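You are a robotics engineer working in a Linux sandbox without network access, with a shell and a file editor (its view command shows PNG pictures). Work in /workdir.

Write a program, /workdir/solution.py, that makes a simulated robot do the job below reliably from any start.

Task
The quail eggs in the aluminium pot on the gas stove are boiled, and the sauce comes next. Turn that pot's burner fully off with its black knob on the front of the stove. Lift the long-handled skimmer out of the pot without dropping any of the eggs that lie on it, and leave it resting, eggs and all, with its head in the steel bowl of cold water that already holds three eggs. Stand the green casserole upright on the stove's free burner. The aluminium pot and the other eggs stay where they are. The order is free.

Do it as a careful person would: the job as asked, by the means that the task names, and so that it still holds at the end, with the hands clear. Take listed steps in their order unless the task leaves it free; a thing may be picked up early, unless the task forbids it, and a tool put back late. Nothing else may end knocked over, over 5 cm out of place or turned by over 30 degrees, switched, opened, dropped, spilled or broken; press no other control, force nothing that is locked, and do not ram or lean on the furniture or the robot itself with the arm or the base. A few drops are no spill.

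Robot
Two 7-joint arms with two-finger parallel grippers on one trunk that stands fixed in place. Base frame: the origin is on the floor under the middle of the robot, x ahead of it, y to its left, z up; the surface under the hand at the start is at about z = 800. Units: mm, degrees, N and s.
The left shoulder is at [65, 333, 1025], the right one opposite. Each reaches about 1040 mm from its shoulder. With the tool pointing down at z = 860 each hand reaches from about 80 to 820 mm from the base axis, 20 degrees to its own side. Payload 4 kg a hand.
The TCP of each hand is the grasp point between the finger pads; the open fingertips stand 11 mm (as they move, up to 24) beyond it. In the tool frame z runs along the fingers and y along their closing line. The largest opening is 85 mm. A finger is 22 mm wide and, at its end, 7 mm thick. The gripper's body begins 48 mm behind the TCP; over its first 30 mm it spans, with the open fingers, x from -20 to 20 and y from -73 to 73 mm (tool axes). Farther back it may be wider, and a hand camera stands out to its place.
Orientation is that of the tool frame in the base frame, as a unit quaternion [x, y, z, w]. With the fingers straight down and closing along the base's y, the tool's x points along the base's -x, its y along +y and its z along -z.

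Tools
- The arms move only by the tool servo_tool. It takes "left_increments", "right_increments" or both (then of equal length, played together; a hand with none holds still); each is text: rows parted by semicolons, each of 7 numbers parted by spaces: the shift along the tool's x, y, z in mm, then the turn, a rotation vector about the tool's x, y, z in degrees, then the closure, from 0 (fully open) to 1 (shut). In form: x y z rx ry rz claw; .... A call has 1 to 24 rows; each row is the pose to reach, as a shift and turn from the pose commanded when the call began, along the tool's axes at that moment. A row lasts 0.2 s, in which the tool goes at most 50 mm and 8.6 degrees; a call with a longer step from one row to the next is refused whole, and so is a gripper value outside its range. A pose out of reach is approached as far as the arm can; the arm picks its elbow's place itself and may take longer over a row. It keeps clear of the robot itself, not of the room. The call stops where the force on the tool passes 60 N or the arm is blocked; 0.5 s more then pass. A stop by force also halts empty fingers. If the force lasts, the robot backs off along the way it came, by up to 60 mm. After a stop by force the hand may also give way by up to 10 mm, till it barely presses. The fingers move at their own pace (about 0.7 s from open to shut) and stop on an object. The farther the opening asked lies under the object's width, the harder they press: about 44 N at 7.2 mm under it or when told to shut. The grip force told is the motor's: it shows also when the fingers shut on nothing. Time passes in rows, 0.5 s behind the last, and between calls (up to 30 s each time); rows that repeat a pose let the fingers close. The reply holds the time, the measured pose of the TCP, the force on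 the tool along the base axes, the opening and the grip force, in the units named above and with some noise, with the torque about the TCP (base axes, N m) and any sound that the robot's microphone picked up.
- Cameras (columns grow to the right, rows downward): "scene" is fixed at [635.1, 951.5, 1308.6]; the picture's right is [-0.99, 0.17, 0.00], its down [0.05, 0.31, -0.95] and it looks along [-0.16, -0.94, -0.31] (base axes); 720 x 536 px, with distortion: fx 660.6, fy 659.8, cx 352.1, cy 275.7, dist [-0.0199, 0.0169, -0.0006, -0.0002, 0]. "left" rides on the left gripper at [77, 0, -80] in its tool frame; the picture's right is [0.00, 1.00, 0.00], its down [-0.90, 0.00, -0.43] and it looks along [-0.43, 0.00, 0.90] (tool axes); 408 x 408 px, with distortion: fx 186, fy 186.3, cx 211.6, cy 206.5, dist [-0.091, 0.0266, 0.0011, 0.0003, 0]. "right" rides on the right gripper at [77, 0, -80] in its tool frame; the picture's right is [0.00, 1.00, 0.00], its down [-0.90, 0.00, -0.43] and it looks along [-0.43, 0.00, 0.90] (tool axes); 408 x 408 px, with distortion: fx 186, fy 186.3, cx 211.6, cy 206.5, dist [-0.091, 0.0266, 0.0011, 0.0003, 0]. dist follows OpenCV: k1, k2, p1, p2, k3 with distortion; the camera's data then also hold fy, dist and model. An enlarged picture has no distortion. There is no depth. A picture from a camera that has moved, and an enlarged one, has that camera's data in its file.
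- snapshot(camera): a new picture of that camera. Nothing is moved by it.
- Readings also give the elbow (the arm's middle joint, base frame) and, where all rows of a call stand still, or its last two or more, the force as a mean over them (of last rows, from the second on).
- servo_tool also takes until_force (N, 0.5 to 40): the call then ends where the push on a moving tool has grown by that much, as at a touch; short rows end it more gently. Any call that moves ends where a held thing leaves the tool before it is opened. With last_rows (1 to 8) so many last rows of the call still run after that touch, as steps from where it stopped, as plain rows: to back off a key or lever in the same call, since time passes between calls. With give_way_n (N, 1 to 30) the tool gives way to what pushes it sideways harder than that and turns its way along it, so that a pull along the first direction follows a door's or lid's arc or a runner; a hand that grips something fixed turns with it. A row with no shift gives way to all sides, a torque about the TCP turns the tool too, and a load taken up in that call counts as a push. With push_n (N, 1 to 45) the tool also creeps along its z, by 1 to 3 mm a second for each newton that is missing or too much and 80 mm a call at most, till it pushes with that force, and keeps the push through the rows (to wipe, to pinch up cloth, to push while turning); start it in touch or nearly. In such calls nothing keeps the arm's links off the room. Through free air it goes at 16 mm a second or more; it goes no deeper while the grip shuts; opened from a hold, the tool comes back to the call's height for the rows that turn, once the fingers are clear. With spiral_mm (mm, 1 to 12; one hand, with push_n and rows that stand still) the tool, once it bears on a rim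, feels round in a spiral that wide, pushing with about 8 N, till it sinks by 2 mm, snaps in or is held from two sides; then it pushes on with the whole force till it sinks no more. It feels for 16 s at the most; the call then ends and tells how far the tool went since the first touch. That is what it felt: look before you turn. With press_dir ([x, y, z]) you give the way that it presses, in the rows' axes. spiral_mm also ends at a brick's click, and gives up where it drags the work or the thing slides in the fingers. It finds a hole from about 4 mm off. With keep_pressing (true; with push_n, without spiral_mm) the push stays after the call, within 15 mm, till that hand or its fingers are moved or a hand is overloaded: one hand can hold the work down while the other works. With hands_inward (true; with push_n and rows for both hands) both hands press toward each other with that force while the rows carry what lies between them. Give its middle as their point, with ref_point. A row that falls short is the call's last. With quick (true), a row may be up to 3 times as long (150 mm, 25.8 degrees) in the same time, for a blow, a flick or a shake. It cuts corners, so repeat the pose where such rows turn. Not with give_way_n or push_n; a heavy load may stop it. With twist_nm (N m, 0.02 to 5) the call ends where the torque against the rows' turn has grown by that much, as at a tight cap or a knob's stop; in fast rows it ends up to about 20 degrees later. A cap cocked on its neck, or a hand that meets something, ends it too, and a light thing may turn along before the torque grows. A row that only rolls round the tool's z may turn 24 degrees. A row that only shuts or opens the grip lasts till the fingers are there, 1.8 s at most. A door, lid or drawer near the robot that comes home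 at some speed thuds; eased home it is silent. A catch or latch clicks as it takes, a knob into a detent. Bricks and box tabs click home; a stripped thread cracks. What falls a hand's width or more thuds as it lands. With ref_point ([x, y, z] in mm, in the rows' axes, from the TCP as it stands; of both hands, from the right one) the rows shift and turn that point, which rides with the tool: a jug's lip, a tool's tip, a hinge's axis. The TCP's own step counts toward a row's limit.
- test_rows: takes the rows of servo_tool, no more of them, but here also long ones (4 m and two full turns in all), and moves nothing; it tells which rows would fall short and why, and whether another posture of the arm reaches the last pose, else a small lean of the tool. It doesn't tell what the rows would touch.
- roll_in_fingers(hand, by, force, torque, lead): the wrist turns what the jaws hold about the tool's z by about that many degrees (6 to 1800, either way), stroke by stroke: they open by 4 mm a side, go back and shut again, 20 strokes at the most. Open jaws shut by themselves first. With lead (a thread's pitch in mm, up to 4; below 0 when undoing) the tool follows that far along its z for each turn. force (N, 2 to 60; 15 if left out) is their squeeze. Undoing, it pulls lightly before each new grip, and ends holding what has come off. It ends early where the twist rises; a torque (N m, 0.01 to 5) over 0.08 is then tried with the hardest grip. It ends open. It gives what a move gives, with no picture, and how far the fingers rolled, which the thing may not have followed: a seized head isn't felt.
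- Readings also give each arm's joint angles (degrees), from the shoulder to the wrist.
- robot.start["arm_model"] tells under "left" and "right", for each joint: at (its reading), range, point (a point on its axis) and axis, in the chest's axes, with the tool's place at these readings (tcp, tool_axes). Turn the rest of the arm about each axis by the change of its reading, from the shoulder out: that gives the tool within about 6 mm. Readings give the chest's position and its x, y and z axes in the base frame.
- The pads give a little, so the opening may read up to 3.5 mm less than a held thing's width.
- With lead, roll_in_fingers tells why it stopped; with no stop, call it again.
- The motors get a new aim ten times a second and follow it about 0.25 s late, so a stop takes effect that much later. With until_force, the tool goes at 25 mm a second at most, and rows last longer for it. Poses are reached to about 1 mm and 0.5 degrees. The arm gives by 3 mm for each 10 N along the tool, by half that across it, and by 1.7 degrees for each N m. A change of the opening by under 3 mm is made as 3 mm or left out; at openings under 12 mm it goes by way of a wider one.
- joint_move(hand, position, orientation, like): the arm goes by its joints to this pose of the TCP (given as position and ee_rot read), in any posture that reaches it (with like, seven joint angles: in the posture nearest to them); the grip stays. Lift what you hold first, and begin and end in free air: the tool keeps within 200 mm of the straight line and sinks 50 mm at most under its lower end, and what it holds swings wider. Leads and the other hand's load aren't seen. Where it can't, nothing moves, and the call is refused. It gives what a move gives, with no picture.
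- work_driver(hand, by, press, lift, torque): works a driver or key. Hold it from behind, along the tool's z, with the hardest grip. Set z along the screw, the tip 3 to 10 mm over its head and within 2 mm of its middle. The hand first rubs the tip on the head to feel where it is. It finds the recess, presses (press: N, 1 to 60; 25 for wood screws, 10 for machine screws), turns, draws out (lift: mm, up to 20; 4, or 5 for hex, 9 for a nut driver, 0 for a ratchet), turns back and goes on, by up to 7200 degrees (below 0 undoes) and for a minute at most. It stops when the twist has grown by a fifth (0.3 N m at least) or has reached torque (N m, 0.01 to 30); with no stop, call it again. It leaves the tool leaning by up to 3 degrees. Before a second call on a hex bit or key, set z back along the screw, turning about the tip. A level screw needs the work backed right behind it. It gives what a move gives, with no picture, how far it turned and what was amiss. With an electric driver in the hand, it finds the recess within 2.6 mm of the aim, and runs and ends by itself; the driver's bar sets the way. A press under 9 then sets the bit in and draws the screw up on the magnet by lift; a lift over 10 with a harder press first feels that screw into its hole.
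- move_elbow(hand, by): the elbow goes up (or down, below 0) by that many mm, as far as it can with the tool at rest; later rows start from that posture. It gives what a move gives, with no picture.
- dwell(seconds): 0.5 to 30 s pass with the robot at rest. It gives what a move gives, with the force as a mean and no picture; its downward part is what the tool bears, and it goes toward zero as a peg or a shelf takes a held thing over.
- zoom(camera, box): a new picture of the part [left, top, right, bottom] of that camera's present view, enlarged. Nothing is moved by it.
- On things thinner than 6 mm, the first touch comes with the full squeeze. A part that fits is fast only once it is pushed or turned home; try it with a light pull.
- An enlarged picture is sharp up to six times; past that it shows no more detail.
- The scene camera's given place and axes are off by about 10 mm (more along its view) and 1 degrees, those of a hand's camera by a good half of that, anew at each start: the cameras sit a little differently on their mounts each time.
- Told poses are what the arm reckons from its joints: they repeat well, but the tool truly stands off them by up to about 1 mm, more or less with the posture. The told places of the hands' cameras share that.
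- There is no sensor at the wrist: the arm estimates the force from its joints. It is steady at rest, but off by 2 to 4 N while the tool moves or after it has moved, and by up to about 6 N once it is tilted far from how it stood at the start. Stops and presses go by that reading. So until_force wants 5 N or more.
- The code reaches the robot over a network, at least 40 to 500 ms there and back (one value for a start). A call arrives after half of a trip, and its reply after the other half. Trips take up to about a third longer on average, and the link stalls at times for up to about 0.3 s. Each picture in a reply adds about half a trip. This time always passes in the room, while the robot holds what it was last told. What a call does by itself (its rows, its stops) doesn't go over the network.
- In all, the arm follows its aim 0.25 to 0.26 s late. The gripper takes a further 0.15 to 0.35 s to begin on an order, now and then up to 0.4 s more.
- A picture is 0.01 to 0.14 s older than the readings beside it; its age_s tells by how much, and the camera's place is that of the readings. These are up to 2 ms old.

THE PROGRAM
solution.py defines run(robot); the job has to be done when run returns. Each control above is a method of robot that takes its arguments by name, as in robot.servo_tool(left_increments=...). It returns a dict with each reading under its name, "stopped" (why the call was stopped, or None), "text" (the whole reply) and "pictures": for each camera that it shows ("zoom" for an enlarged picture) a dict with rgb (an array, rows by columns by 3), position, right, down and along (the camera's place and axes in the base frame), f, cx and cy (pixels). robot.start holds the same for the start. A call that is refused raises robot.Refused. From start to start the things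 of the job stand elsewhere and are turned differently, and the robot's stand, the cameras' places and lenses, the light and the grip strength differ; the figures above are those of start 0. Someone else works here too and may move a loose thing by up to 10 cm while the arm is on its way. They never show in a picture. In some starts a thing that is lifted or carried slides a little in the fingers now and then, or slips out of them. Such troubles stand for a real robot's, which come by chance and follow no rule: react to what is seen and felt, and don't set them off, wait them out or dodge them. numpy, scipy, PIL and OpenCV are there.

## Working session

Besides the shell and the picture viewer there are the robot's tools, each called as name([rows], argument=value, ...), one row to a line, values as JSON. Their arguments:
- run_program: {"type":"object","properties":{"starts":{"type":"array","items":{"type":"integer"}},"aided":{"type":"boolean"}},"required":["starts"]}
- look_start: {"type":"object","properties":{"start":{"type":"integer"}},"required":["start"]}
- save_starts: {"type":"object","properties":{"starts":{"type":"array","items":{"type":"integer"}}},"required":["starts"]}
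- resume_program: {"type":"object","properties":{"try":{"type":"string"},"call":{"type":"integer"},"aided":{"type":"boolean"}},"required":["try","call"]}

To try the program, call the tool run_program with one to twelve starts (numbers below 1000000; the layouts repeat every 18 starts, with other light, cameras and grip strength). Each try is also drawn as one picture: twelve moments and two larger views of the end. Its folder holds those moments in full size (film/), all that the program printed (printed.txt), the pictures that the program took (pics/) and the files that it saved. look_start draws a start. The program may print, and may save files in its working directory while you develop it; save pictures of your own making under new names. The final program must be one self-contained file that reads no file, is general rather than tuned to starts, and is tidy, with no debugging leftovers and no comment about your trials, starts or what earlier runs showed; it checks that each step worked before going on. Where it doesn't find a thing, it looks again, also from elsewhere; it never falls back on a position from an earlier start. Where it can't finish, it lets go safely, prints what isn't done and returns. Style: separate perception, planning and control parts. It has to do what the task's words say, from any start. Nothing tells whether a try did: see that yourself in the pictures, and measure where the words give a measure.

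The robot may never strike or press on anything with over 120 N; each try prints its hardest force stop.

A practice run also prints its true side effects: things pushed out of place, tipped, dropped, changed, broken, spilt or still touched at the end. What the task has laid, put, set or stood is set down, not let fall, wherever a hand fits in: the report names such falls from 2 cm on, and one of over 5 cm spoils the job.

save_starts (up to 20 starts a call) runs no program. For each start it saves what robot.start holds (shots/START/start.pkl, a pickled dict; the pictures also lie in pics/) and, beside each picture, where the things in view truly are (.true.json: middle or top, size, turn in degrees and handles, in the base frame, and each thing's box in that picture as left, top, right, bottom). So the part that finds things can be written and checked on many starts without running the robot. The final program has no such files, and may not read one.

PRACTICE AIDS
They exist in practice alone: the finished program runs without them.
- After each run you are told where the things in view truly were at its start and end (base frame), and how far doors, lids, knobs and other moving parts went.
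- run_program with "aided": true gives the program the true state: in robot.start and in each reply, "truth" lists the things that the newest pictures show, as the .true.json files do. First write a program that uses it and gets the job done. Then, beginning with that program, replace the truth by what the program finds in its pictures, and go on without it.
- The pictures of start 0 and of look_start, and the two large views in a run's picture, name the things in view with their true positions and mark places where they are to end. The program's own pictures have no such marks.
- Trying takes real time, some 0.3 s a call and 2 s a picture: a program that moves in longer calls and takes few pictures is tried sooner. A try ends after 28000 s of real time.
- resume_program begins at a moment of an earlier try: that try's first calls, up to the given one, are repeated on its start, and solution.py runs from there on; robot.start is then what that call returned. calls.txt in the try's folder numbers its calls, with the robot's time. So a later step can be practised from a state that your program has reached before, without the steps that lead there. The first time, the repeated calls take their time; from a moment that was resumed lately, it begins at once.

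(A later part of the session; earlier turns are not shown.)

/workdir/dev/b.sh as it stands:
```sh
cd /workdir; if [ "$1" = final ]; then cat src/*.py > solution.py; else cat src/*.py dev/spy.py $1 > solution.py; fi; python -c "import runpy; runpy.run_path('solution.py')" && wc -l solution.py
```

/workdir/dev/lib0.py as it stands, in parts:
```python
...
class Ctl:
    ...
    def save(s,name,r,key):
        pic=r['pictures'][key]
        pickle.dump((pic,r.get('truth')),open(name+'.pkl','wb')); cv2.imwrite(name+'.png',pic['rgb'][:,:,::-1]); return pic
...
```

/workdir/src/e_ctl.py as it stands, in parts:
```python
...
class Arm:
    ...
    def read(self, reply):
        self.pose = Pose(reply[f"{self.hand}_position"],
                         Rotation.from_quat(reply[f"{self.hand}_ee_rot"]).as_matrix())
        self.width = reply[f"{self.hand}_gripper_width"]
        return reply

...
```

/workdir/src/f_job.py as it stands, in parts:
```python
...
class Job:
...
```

```bash
cd /workdir && awk '/rim_sides/{c++} c>=2' runs/053_start271828/dbg.txt | grep -v TEXT | sed 's/ J \[[^]]*\]//' | cut -c1-110 | head -26; echo; awk '/rim_sides/{c++} c>=1' runs/053_start512007/dbg.txt | grep -v TEXT | cut -c1-140 | head -27 | grep -v "^1[0-9] \|test_rows right hand would"; python3 - <<'EOF'
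import glob,re
from PIL import Image
fs=[]
for r in ('271828','512007','68'):
    L=open(f'/workdir/runs/053_start{r}/dbg.txt').read().split('\n')
    ids=[int(L[i-1].split()[0]) for i,l in enumerate(L) if ('> find_casserole' in l or (r=='68' and 'wall_swing' in l)) and 'snapshot' in L[i-1]]
    print(r,ids); fs+=[f'/workdir/runs/053_start{r}/p{i:03d}.jpg' for i in (ids[:4] if r!='68' else ids[2:6])]
W=Image.new('RGB',(1200,900))
for i,f in enumerate(fs): W.paste(Image.open(f).resize((300,300)),(i%4*300,i//4*300))
W.save('/workdir/dev/m2.jpg',quality=90)
EOF
```

```text
   > rim_sides [-95, -90, -85, -100, -80, -105] [] 0.0s
43 test_rows every row is in reach
44 servo r t 80.2 [435.8, -250.1, 962.6] F [-0.4, 1.3, 1.9] w 50.5 0  
45 snapshot {'camera': 'right'}
   > find_casserole P([452.9, -110.7, 800.3] y-3 t0) [0.89, 0.89, 0.58] 1.5s
46 servo r t 83.2 [435.0, -251.2, 1034.4] F [-1.4, 1.7, 1.4] w 50.5 0  
   > rim_sides [-95, -90, -100, -85, -80, -105] [] 0.0s
47 test_rows every row is in reach
48 servo r t 84.7 [441.8, -242.4, 962.3] F [-1.1, 1.1, 1.4] w 50.5 0  
49 snapshot {'camera': 'right'}
   > find_casserole P([452.8, -110.7, 800.0] y-3 t0) [0.95, 0.95, 0.62] 1.6s
50 servo r t 91.1 [443.6, -210.5, 874.8] F [-1.7, -0.1, 1.7] w 50.5 0 12 
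51 servo r t 93.5 [444.3, -209.4, 873.7] F [-1.5, 0.5, -1.8] w 5.3 28  
52 servo r t 97.3 [444.0, -213.3, 945.9] F [-1.1, 0.6, -6.5] w 5.3 28  
53 snapshot {'camera': 'right'}
   > wall_swing 0.4 [] 0.0s
54 servo r t 100.5 [444.2, -211.2, 1103.6] F [-0.3, 0.5, -6.7] w 5.3 28  
55 snapshot {'camera': 'right'}
   > wall_swing 0.4 [] 0.0s
56 servo r t 106.4 [574.1, -313.4, 1101.3] F [-1.0, -1.1, -7.8] w 5.3 28  
57 servo r t 109.6 [692.9, -282.6, 1104.8] F [-0.6, -0.4, -8.0] w 5.3 28  
58 snapshot {'camera': 'right'}
   > wall_swing 0.1 [] 0.0s
59 servo r t 113.6 [712.5, -231.1, 1048.2] F [0.5, 0.4, -6.1] w 5.3 28 15 
60 servo r t 117.8 [711.9, -219.6, 1000.7] F [-1.6, -2.0, -3.9] w 5.3 28 6 
61 servo r t 120.2 [712.0, -219.2, 999.9] F [-0.8, 0.1, 1.7] w 20.1 0  

   > rim_sides [20, 15, 10, 25, -15, -20] [] 0.0s
37 test_rows every row is in reach
38 servo r t 70.8 [490.2, -59.5, 963.6] F [-0.3, -2.4, -0.4] w 49.9 0 J [33, 46, 7, 55, -7, 99, 83]  
39 snapshot {'camera': 'right'}
   > find_casserole P([399.8, -58.3, 800.7] y93 t0) [0.96, 0.96, 0.55] 1.5s
40 servo r t 73.5 [489.1, -60.6, 1034.6] F [-0.5, -2.3, 0.3] w 50.5 0 J [33, 44, 8, 46, -8, 110, 82]  
   > rim_sides [-190, -185, -180, -175, -170, -165] [] 0.0s
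50 test_rows every row is in reach
51 servo r t 77.4 [500.2, -142.6, 962.5] F [-0.6, -1.1, 1.0] w 50.5 0 J [23, 36, 18, 77, -25, 84, 49]  
52 snapshot {'camera': 'right'}
   > find_casserole P([413.5, -36.7, 800.2] y91 t0) [0.92, 0.92, 0.47] 1.3s
53 servo r t 80.0 [501.0, -143.6, 1033.3] F [-1.8, -0.3, -0.9] w 50.5 0 J [24, 32, 20, 69, -24, 94, 46]  
   > rim_sides [-185, -190, -180, -175, -170, -165] [] 0.0s
54 test_rows every row is in reach
55 servo r t 85.5 [290.2, -30.4, 1033.6] F [-2.1, -2.9, 0.1] w 50.5 0 J [72, 4, 5, 108, 20, 61, -164]  
56 servo r t 86.7 [281.8, -25.7, 963.2] F [-0.4, -1.3, -0.1] w 50.5 0 J [82, 11, 15, 115, 21, 50, -175]  
57 snapshot {'camera': 'right'}
   > find_casserole P([413.2, -35.0, 799.9] y92 t0) [0.97, 0.97, 0.68] 1.4s
271828 [36, 41, 45, 49, 65, 79, 81, 83, 86]
512007 [36, 39, 52, 57, 73]
68 [36, 39, 43, 45, 48, 55]
```

View /workdir/dev/m2.jpg

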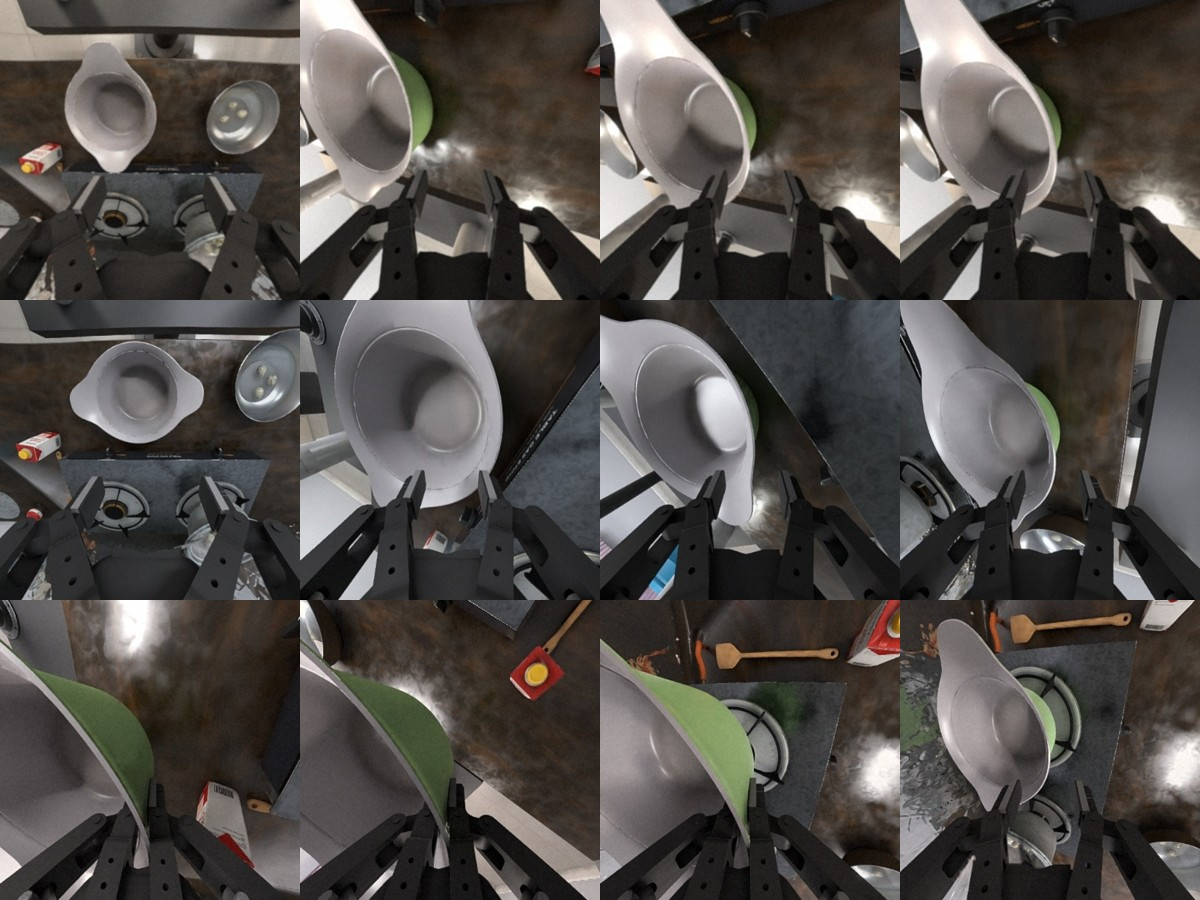

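```bash
cd /workdir && grep -A1 "^65 \|^86 " runs/053_start271828/dbg.txt | cut -c1-140; grep "survey_stove" runs/053_start271828/dbg.txt; for r in runs/053_*; do grep "> find_casserole" $r/dbg.txt | tail -1; done; python3 - <<'EOF'
from PIL import Image
W=Image.new('RGB',(816,408))
for i,k in enumerate((65,86)): W.paste(Image.open(f'/workdir/runs/053_start271828/p{k:03d}.jpg'),(i*408,0))
W.save('/workdir/dev/m2.jpg',quality=90)
EOF
```

```text
65 snapshot {'camera': 'right'}
   > find_casserole None [0.64, 0.64, 0.5] 1.2s
--
86 snapshot {'camera': 'right'}
   > find_casserole P([812.1, -223.6, 930.9] y91 t0) [0.85, 0.8, 0.41] 1.3s
   > survey_stove P([812.7, -217.3, 800.9] y1 t0) [0.97, 0.9, 0.9] 0.6s
   > find_casserole P([762.6, -175.4, 927.5] y79 t0) [0.89, 0.8, 0.57] 1.4s
   > find_casserole P([812.1, -223.6, 930.9] y91 t0) [0.85, 0.8, 0.41] 1.3s
   > find_casserole P([766.9, -174.6, 926.7] y89 t0) [0.89, 0.89, 0.38] 1.5s
   > find_casserole P([764.8, -218.5, 927.9] y96 t0) [0.89, 0.89, 0.47] 1.3s
   > find_casserole P([762.6, -119.3, 928.2] y90 t0) [0.91, 0.91, 0.57] 1.4s
```

View /workdir/dev/m2.jpg

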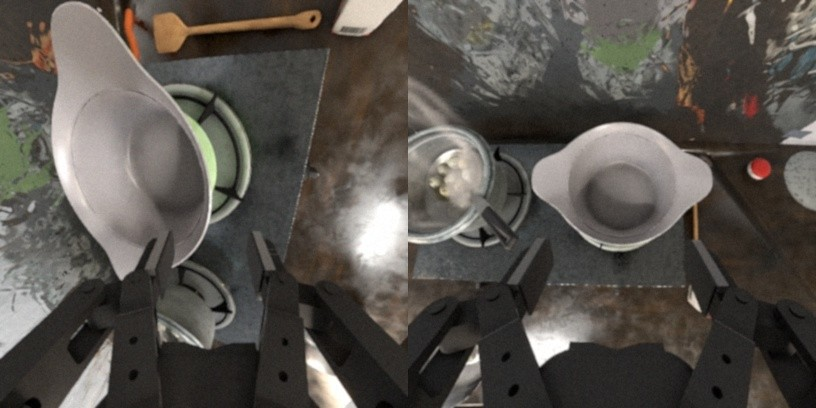

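```bash
cd /workdir && cat > dev/faultD.py <<'EOF'

# ---- fault injection: knob depth, slide alarm
F={'n':0,'k':0}
_ws=wall_swing
def wall_swing(v):
    F['n']+=1; r=_ws(v)
    return 99 if F['n']==F['at'] else r
_fs=Job.find_stove
def _f(s):
    _fs(s); far=s.stove.p[0]>790
    s.knob_error=11 if far else -12; F['at']=3 if far else 1
Job.find_stove=_f
EOF
sh dev/b.sh dev/faultD.py
```

```text
1202 solution.py
```

run_program(starts=[41,148813])

```text
start 41: the program ran to its end; ended at 320 s after 141 calls; force stops 0; side effects: none; picture: runs/054_start41/film.png
truly, at the start (base frame, mm): left burner knob middle [589.0, 200.0, 851.0], turned to 100.0 degrees (shut 0.0, open 160.0); skimmer middle [785.0, 113.0, 1042.0], turned -121.0 degrees; steel bowl middle [408.0, 340.0, 843.0], turned -115.0 degrees; green casserole middle [372.0, -154.0, 865.0], turned -80.0 degrees; right burner top [815.0, -168.0, 928.0], turned -90.0 degrees; right burner knob middle [589.0, -168.0, 851.0], turned to 0.0 degrees (shut 0.0, open 160.0); lid middle [560.0, -400.0, 931.0], turned -100.0 degrees
truly, at the end (base frame, mm): left burner knob middle [589.0, 200.0, 851.0], turned to 0.0 degrees (shut 0.0, open 160.0); skimmer middle [405.0, 237.0, 897.0], turned -92.0 degrees; steel bowl middle [408.0, 340.0, 843.0], turned -115.0 degrees; green casserole middle [814.0, -168.0, 993.0], turned 90.0 degrees; quail egg middle [379.0, 383.0, 860.0], turned 69.0 degrees; quail egg middle [406.0, 390.0, 856.0], turned 70.0 degrees; quail egg middle [434.0, 381.0, 856.0], turned -11.0 degrees; quail egg middle [398.0, 362.0, 850.0], turned -20.0 degrees; quail egg middle [439.0, 356.0, 851.0], turned 139.0 degrees; quail egg middle [371.0, 353.0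, 855.0], turned 86.0 degrees; quail egg middle [423.0, 331.0, 847.0], turned -132.0 degrees; quail egg middle [394.0, 337.0, 846.0], turned 149.0 degrees; right burner knob middle [589.0, -168.0, 851.0], turned to 0.0 degrees (shut 0.0, open 160.0)
truly, parts that move: left burner knob turns from 0 (shut) to 160 (open) degrees: 100 at the start, 0 to 100 on the way, 0 at the end; right burner knob turns from 0 (shut) to 160 (open) degrees: 0 at the start, 0 to 0 on the way, 0 at the end
Letting go and backing off: the fingers did not get down beside the knob's bar.
Done: turning the burner off.
Letting go and backing off: the casserole has slid in the fingers.
Done: standing the casserole on the free burner.
Done: laying the skimmer in the bowl.

start 148813: the program ran to its end; ended at 278 s after 143 calls; force stops 0; side effects: none; picture: runs/054_start148813/film.png
truly, at the start (base frame, mm): left burner knob middle [539.0, 200.0, 851.0], turned to 100.0 degrees (shut 0.0, open 160.0); skimmer middle [735.0, 113.0, 1042.0], turned -121.0 degrees; steel bowl middle [348.0, 197.0, 843.0], turned 123.0 degrees; green casserole middle [318.0, -358.0, 865.0], turned -81.0 degrees; right burner top [765.0, -168.0, 928.0], turned -90.0 degrees; right burner knob middle [539.0, -168.0, 851.0], turned to 0.0 degrees (shut 0.0, open 160.0); lid middle [510.0, -400.0, 931.0], turned -100.0 degrees; single cream carton middle [510.0, -400.0, 866.0], turned -100.0 degrees
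truly, at the end (base frame, mm): left burner knob middle [539.0, 200.0, 851.0], turned to 0.0 degrees (shut 0.0, open 160.0); skimmer middle [357.0, 94.0, 897.0], turned -86.0 degrees; steel bowl middle [348.0, 197.0, 843.0], turned 123.0 degrees; green casserole middle [764.0, -172.0, 993.0], turned 78.0 degrees; right burner knob middle [539.0, -168.0, 851.0], turned to 0.0 degrees (shut 0.0, open 160.0); lid middle [510.0, -400.0, 931.0], turned -100.0 degrees; quail egg middle [371.0, 241.0, 856.0], turned -4.0 degrees; quail egg middle [342.0, 247.0, 856.0], turned 75.0 degrees; quail egg middle [316.0, 237.0, 860.0], turned 81.0 degrees; quail egg middle [379.0, 216.0, 851.0], turned 146.0 degrees; quail egg middle [337.0, 218.0, 849.0], turned -12.0 degrees; single cream carton middle [510.0, -400.0, 866.0], turned -100.0 degrees; quail egg middle [311.0, 205.0, 854.0], turned 92.0 degrees; quail egg middle [366.0, 190.0, 847.0], turned -126.0 degrees; quail egg middle [336.0, 192.0, 845.0], turned 154.0 degrees
truly, parts that move: left burner knob turns from 0 (shut) to 160 (open) degrees: 100 at the start, -0 to 100 on the way, 0 at the end; right burner knob turns from 0 (shut) to 160 (open) degrees: 0 at the start, 0 to 0 on the way, 0 at the end
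Letting go and backing off: the fingers missed the knob's bar.
Done: turning the burner off.
Letting go and backing off: the casserole has slid in the fingers.
Done: standing the casserole on the free burner.
Done: laying the skimmer in the bowl.
```

```bash
cd /workdir && sh dev/b.sh final && cp solution.py dev/final_v5.py && wc -l solution.py && awk 'length>100' solution.py && python3 -c "import ast;ast.parse(open('solution.py').read())" && cat solution.py | sed -n 1,420p
```

```text
1137 solution.py
1137 solution.py
"""Turn the burner off, stand the casserole on the free burner, move the skimmer into the bowl.

Parts: geometry helpers, models of the things, perception, planning, control, the job.
Lengths are in mm, angles in degrees, places in the base frame.
"""
from dataclasses import dataclass, replace

import cv2
import numpy as np
from scipy.ndimage import gaussian_filter1d
from scipy.optimize import least_squares
from scipy.spatial.transform import Rotation


class Trouble(Exception):
    """A step cannot go on as planned."""


# ---------------------------------------------------------------------------------------------
# Geometry
# ---------------------------------------------------------------------------------------------

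X, Y, Z = np.eye(3)


def unit(v):
    v = np.asarray(v, float)
    return v / np.maximum(np.linalg.norm(v, axis=-1, keepdims=True), 1e-9)


def turn(axis, angle):
    return Rotation.from_rotvec(unit(axis) * angle, degrees=True).as_matrix()


def heading(angle):
    a = np.radians(angle)
    return np.stack([np.cos(a), np.sin(a), np.zeros_like(a)], -1)


def wrap(angle, period=360):
    return (angle + period / 2) % period - period / 2


def axes(z, x):
    """The frame with that z axis and its x axis as near to x as can be."""
    z = unit(z)
    x = unit(x - z * (z @ x))
    return np.column_stack([x, np.cross(z, x), z])


class Pose:
    """A place p and an orientation R."""

    def __init__(self, p, R=np.eye(3)):
        self.p, self.R = np.array(p, float), np.array(R, float)

    def __matmul__(self, other):
        return Pose(self.at(other.p), self.R @ other.R)

    def at(self, points):
        return np.asarray(points, float) @ self.R.T + self.p

    def inverse(self):
        return Pose(-self.R.T @ self.p, self.R.T)

    def shifted(self, by):
        return Pose(self.p + by, self.R)

    def nudged(self, by):
        """Shifted by by[:3] and turned by the rotation vector by[3:], both in its own axes."""
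        return self @ Pose(by[:3], Rotation.from_rotvec(by[3:], degrees=True).as_matrix())

    def offset(self, other):
        """The nudge that leads to the other pose."""
        step = self.inverse() @ other
        return np.r_[step.p, Rotation.from_matrix(step.R).as_rotvec(degrees=True)]

    def gap(self, other):
        """Distance and angle to the other pose."""
        return np.linalg.norm(self.offset(other).reshape(2, 3), axis=1)

    @property
    def yaw(self):
        return np.degrees(np.arctan2(self.R[1, 0], self.R[0, 0]))


def upright(p, yaw=0.0):
    return Pose(p, turn(Z, yaw))


# ---------------------------------------------------------------------------------------------
# Models of the things: their sizes and the edges that a camera sees on them
# ---------------------------------------------------------------------------------------------

BRIGHT_INSIDE, DARK_INSIDE, EITHER = -1, 1, 0


@dataclass
class Outline:
    """Points on edges in a thing's own frame; seen from above, the inside is left of a tangent.

    A point is the core of a box (its half sizes are the girth) rounded off by a radius,
    so the edge shows that much farther out.
    """
    points: np.ndarray
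    tangents: np.ndarray
    radii: np.ndarray
    girths: np.ndarray
    signs: np.ndarray

    def __add__(self, other):
        return Outline(*map(np.concatenate, zip(vars(self).values(), vars(other).values())))

    def part(self, which):
        return Outline(*(values[which] for values in vars(self).values()))

    def shifted(self, by):
        return replace(self, points=self.points + by)

    def either_way(self):
        return replace(self, signs=np.full_like(self.signs, EITHER))

    def bulge(self, across):
        """How far the edge stands off each point in that direction (in the thing's axes)."""
        return self.radii + (np.abs(across) * self.girths).sum(-1)


def curve(points, sign, radius=0.0, girth=(0, 0, 0)):
    points = np.asarray(points, float)
    same = np.ones(len(points))
    return Outline(points, unit(np.gradient(points, axis=0, edge_order=2)), radius * same,
                   same[:, None] * girth, sign * same)


def ring(r, z, sign, count=72, radius=0.0):
    around = heading(np.arange(count) * 360 / count)
    return curve(around * np.reshape(r, (-1, 1)) + Z * np.reshape(z, (-1, 1)), sign, radius)


def line(start, end, sign, count, radius=0.0, girth=(0, 0, 0)):
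    return curve(np.linspace(start, end, count), sign, radius, girth)


MOUNT_SPREAD = np.array([5, 5, 8, 0.6, 0.6, 0.6])
COUNTER_Z = 800

# The stove, from the counter under its free burner; x points to its back.
BURNER_TOP = 128
LIT_BURNER = np.array([0, 368, 0])
STOVE_FRONT, STOVE_TOP = -217.4, 90.5
KNOB_GRIP = np.array([-244, 368, 51])
FREE_KNOB, KNOB_RADIUS, KNOB_TOP = np.array([-228, 0, 0]), 22, 70
CAP, TRAY = ring(35.2, 112.3, DARK_INSIDE, 36), ring(132.4, 94.4, BRIGHT_INSIDE)
PAN_SUPPORT = (ring(112.6, 96.2, DARK_INSIDE, radius=3.15)
               + ring(112.6, 96.2, BRIGHT_INSIDE, radius=-3.15))
BURNER = CAP + TRAY + PAN_SUPPORT
STOVE = (BURNER + TRAY.shifted(LIT_BURNER).part(slice(29, 70))
         + line([STOVE_FRONT, 520, STOVE_TOP], [STOVE_FRONT, -150, STOVE_TOP], EITHER, 90)
         + line([-200, -165.3, STOVE_TOP], [130, -165.3, STOVE_TOP], BRIGHT_INSIDE, 30))

# The casserole, from the middle of its base; x points to one of its ears.
CASSEROLE_RADIUS, CASSEROLE_HEIGHT = 158, 131
MOST_SWING = 9.5  # of its wall in the holding hand's picture; it then hangs some 17 degrees askew
FROM_EAR = np.abs(wrap(np.arange(120) * 3.0, 180))
CASSEROLE = ring(
    np.interp(FROM_EAR, [0, 4, 8, 12, 16, 20, 25, 30, 40, 50, 70],
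              [156.6, 156.3, 154.0, 148.4, 140.5, 132.3, 125.2, 121.9, 119.1, 117.5, 116.2]),
    np.interp(FROM_EAR, [0, 10, 20, 30, 55], [129.0, 126.7, 119.0, 114.8, 113.0]),
    BRIGHT_INSIDE, 120, radius=2)

# The bowl, from the middle of its base.
BOWL_RADIUS, BOWL_HEIGHT = 105, 86
BOWL = ring(103, 84.5, BRIGHT_INSIDE, radius=1)

CARTON_RADIUS, CARTON_HEIGHT = 42, 135

# The skimmer with its head level, from the place where it is gripped; x points to the grip's end.
ALONG_GRIP = turn(Y, -24) @ X
HEAD_MIDDLE = np.array([-257.3, 0, -103.8])
HEAD = ring(62.5, 0, EITHER, radius=0.5)
SHANK = [ALONG_GRIP * s + Y * w for s, w in zip(np.arange(-82, -140, -6), np.interp(
    np.arange(82, 140, 6), [82, 100, 138], [12, 12, 7]))]
HANDLE = (line(ALONG_GRIP * 30, ALONG_GRIP * -66, DARK_INSIDE, 24, 3, (0, 7, 1.7))
          + line(ALONG_GRIP * -66, ALONG_GRIP * 30, DARK_INSIDE, 24, 3, (0, 7, 1.7))
          + line(ALONG_GRIP * 33 - Y * 6, ALONG_GRIP * 33 + Y * 6, EITHER, 6, 3, (0, 0, 1.5))
          + line(ALONG_GRIP * -75 + [0, 7, 4.7], ALONG_GRIP * -75 + [0, -7, 4.7], DARK_INSIDE, 8)
          + curve(SHANK, EITHER) + curve(np.array(SHANK)[::-1] * [1, -1, 1], EITHER))
LOADED_AREA = 3000  # mm2; the skimmer's eggs cover more than this, the bowl's own three far less
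SKIMMER_IN_POT = Pose([230, 19, 304], turn(Y, -3))
# Where its handle juts out of the pot, in the stove's frame.
HANDLE_END, HANDLE_END_RADIUS, HANDLE_END_TOP = np.array([-120, 130, 0]), 20, 330


# ---------------------------------------------------------------------------------------------
# Perception: pictures, outline search and outline fitting
# ---------------------------------------------------------------------------------------------

class View:
    """A hand camera's picture. mount is the error of the camera's told pose, in its own axes."""

    def __init__(self, picture, mount, opening):
        self.rgb = np.asarray(picture["rgb"], np.float32)
        self.told = Pose(picture["position"], Rotation.from_matrix(np.column_stack(
            [picture["right"], picture["down"], picture["along"]])).as_matrix())
        self.focal = np.array([picture["f"], picture.get("fy", picture["f"])], float)
        self.middle = np.array([picture["cx"], picture["cy"]], float)
        self.dist = np.array(picture.get("dist", np.zeros(5)), float)
        self.mount, self.opening = mount, opening
        self.light = np.log(self.rgb.mean(2) + 25)

    @property
    def camera(self):
        return self.told.nudged(self.mount)

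    def project(self, points):
        """Pixels of the points, and whether they lie in the picture and clear of the gripper."""
        q = self.camera.inverse().at(points)
        x, y = np.moveaxis(np.clip(q[..., :2] / np.maximum(q[..., 2:], 1), -2, 2), -1, 0)
        k1, k2, p1, p2, k3 = self.dist
        r2 = x * x + y * y
        k = 1 + r2 * (k1 + r2 * (k2 + r2 * k3))
        pixels = np.stack([x * k + 2 * p1 * x * y + p2 * (r2 + 2 * x * x),
                           y * k + p1 * (r2 + 2 * y * y) + 2 * p2 * x * y], -1)
        pixels = pixels * self.focal + self.middle
        inside = np.all((pixels > 3) & (pixels < np.array(self.light.shape[::-1]) - 4), -1)
        aside = np.abs(x) - self.opening / 250
        clear = (y < 0.12) | ((aside < -0.06) & (y < 0.62)) | ((aside > 1.5 * y) & (y < 0.45))
        return pixels, inside & clear & (q[..., 2] > 1)

    def rays(self, pixels):
        matrix = np.array([[self.focal[0], 0, self.middle[0]],
                           [0, self.focal[1], self.middle[1]], [0, 0, 1]])
        flat = cv2.undistortPoints(np.reshape(pixels, (-1, 1, 2)).astype(float), matrix, self.dist)
        return unit(np.c_[flat[:, 0], np.ones(len(flat))]) @ self.camera.R.T

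    def at_height(self, pixels, z):
        eye, rays = self.camera.p, self.rays(pixels)
        return eye + rays * (z - eye[2]) / np.minimum(rays[:, 2:], -1e-3)

    def scale(self, point):
        """Pixels to the mm at that point."""
        return self.focal[0] / np.linalg.norm(point - self.camera.p)


def sample(image, pixels):
    grid = pixels.reshape(-1, pixels.shape[-2], 2).astype(np.float32)
    parts = [cv2.remap(image, grid[i:i + 30000], None, cv2.INTER_LINEAR, None, cv2.BORDER_REPLICATE)
             for i in range(0, len(grid), 30000)]
    return np.concatenate(parts).reshape(pixels.shape[:-1] + image.shape[2:])


def silhouette(outline, pose, eye, shifts=0.0):
    """The outline's points as seen from the eye, with the direction across the edge at each."""
    points = pose.at(outline.points) + shifts
    across = unit(np.cross(points - eye, outline.tangents @ pose.R.T))
    return points + across * outline.bulge(across @ pose.R)[..., None], across


def agreement(view, outline, pose, shifts, step):
    """For each shift of the pose, how well the picture's edges run along the outline (0 to 1)."""
    blur = max(0.8, 0.45 * step * view.scale(pose.p + shifts.mean(0)))
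    light = cv2.GaussianBlur(view.light, (0, 0), blur)
    slope = np.dstack(np.gradient(light)[::-1]) * blur
    slope /= np.sqrt((slope ** 2).sum(2, keepdims=True) + 0.04 ** 2)
    points, across = silhouette(outline, pose, view.camera.p, shifts[:, None])
    pixels, visible = view.project(points)
    along = unit(view.project(points + outline.tangents @ pose.R.T)[0] - pixels)
    normal = np.stack([-along[..., 1], along[..., 0]], -1)
    normal *= np.sign(((view.project(points + across)[0] - pixels) * normal).sum(-1, keepdims=True))
    rise = (sample(slope, pixels) * normal).sum(-1)
    match = np.where(outline.signs == 0, rise ** 4, outline.signs * rise ** 3)
    return (match * visible).sum(1) / np.maximum(visible.sum(1), 0.7 * len(outline.points))


def search(views, outline, poses, reach, step, count=1):
    """The best distinct poses among those given, each shifted over a level grid."""
    gx, gy = (np.arange(-r, r + 1e-6, step) for r in np.broadcast_to(reach, 2))
    shifts = np.stack(np.meshgrid(gx, gy, [0.0]), -1).reshape(-1, 3)
    scores = np.array([np.mean([agreement(v, outline, pose, shifts, step) for v in views], 0)
                       for pose in poses])
    best, found = scores.max(0), []
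    while len(found) < count and best.max() > 0:
        i = best.argmax()
        found.append(poses[scores[:, i].argmax()].shifted(shifts[i]))
        best[np.linalg.norm(shifts - shifts[i], axis=1) < 4 * step] = 0
    return found


@dataclass
class Edges:
    """Edges found in one view: for outline points, the plane through the camera that holds each."""
    view: View
    outline: Outline
    planes: np.ndarray
    noise: float
    looked_for: int


def find_edges(view, outline, pose, reach):
    """Looks across the outline, up to reach mm to either side, for the nearest strong edge."""
    camera, scale = view.camera, view.scale(pose.at(outline.points.mean(0)))
    points, across = silhouette(outline, pose, camera.p)
    tangents = outline.tangents @ pose.R.T
    reach = max(reach, 2 / scale)
    step = 0.5 / scale
    offsets = np.arange(-reach - 8 * step, reach + 8 * step, step)
    strip = points[:, None] + offsets[:, None] * across[:, None]
    profile = np.mean([sample(view.light, view.project(strip + side / scale * tangents[:, None])[0])
                       for side in (-2, -1, 0, 1, 2)], 0)
    rise = gaussian_filter1d(profile, 2, axis=1, order=1)
    rise = np.where(outline.signs[:, None] == 0, np.abs(rise), rise * outline.signs[:, None])
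    peak = (rise > np.roll(rise, 1, 1)) & (rise >= np.roll(rise, -1, 1)) & (rise > 0.008)
    merit = peak * np.sqrt(np.abs(rise)) * np.maximum(1 - 0.5 * (offsets / reach) ** 2, 0)
    merit[:, np.abs(offsets) > reach] = 0
    visible = view.project(points)[1]
    chosen = np.flatnonzero(visible & (merit.max(1) > 0))
    i = merit[chosen].argmax(1)
    low, top, high = (rise[chosen, i + k] for k in (-1, 0, 1))
    found = offsets[i] + 0.5 * step * (low - high) / (low - 2 * top + high)
    rays = points[chosen] + found[:, None] * across[chosen] - camera.p
    planes = unit(np.cross(rays, tangents[chosen])) @ camera.R
    return Edges(view, outline.part(chosen), planes, np.hypot(0.6, 0.5 / scale), int(visible.sum()))


def misfit(edges, pose, mount):
    """How far the outline at that pose lies from each edge, in units of the edges' noise."""
    seen = edges.view.told.nudged(mount).inverse() @ pose
    apart = (seen.at(edges.outline.points) * edges.planes).sum(1)
    return (apart + edges.outline.bulge(edges.planes @ seen.R)) / edges.noise


@dataclass
class Fit:
    pose: Pose
    support: float  # the share of the outline's visible points that lie on an edge
    mount: np.ndarray


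def fit(views, outline, pose, freedom, reaches=(7, 4, 2.5, 2), calibrate=False):
    """Moves the pose, within its freedom (a spread for each of 6 axes), onto the pictures' edges.

    With calibrate, the camera's mounting error is found along with the pose.
    """
    shared = views[0].mount
    before = shared.copy()
    spread = np.r_[freedom, MOUNT_SPREAD * calibrate]
    free = spread > 0
    state = np.r_[np.zeros(6), shared]

    def residuals(values, found, slack):
        state[free] = values
        moved = pose.nudged(state[:6])
        errors = np.concatenate([misfit(e, moved, state[6:]) for e in found]) / slack
        robust = np.sign(errors) * np.sqrt(np.log1p(errors ** 2)) * slack
        return np.r_[robust * 0.4, values / spread[free]]

    for reach in reaches:
        edges = [find_edges(view, outline, pose.nudged(state[:6]), reach) for view in views]
        state[free] = least_squares(residuals, state[free], args=(edges, max(1, reach / 3)),
                                    max_nfev=15).x
        shared[:] = state[6:]
    shared[:] = before
    result = pose.nudged(state[:6])
    hits = sum((np.abs(misfit(e, result, state[6:])) < 1.6).sum() for e in edges)
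    looked_for = max(sum(e.looked_for for e in edges), 0.4 * len(outline.points) * len(views))
    return Fit(result, hits / looked_for, state[6:].copy())


# ---------------------------------------------------------------------------------------------
# Perception: the things of the job
# ---------------------------------------------------------------------------------------------

def best_fit(views, outline, candidates, freedom, least, reaches=(7, 4, 2.5, 2)):
    """The pose of the best supported candidate, or None if none has the least support."""
    fits = [fit(views, outline, pose, freedom, reaches) for pose in candidates]
    best = max(fits, key=lambda f: f.support, default=None)
    return best.pose if best and best.support >= least else None


def find_burner(view, around):
    candidates = search([view], BURNER.part(slice(0, None, 3)), [upright(around)], (180, 260), 5, 3)
    return best_fit([view], BURNER, candidates, [20, 20, 8, 0, 0, 0], 0.6)


def triangulate_burner(views, rough):
    """The stove's place from views at several rolls; sets the sideways error of their camera."""
    mount, plate = views[0].mount, Z * 100
    mount[:] = 0
    seen = [(view, view.project(pose.p + plate)[0]) for view in views
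            for pose in search([view], BURNER.part(slice(0, None, 2)), [rough], 48, 4)]

    def residuals(values):
        mount[:2] = values[2:]
        middle = np.r_[values[:2], rough.p[2]] + plate
        return np.ravel([view.project(middle)[0] - pixel for view, pixel in seen])

    values = least_squares(residuals, np.r_[rough.p[:2], 0, 0]).x
    mount[:2] = values[2:]
    return upright([*values[:2], rough.p[2]])


def survey_stove(burner_views, knob_view, rough):
    """The stove's pose, or None; sets the mounting error of the camera that took the views."""
    pose, views = triangulate_burner(burner_views, rough), [*burner_views, knob_view]
    for outline, freedom, reaches in ((CAP + TRAY, [20, 20, 0, 0, 0, 0], (14, 9, 6)),
                                      (STOVE, [20, 20, 0, 0, 0, 5], (14, 9, 6, 3)),
                                      (STOVE, [20, 20, 2, 0, 0, 5], (4, 2.5, 2))):
        found = fit(views, outline, pose, freedom, reaches, calibrate=True)
        pose, knob_view.mount[:] = found.pose, found.mount
    return pose if found.support > 0.7 else None


def find_outline(view, outline, poses, reach, step, freedom, least, keep=lambda pose: True):
    """Searches for a bright rim and then for any rim, and fits the best candidates."""
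    sparse = outline.part(slice(0, None, 2))
    candidates = [pose for shape in (sparse, sparse.either_way())
                  for pose in search([view], shape, poses, reach, step, 3) if keep(pose)]
    return best_fit([view], outline.either_way(), candidates, freedom, least, (10, 6, 4, 2.5))
```

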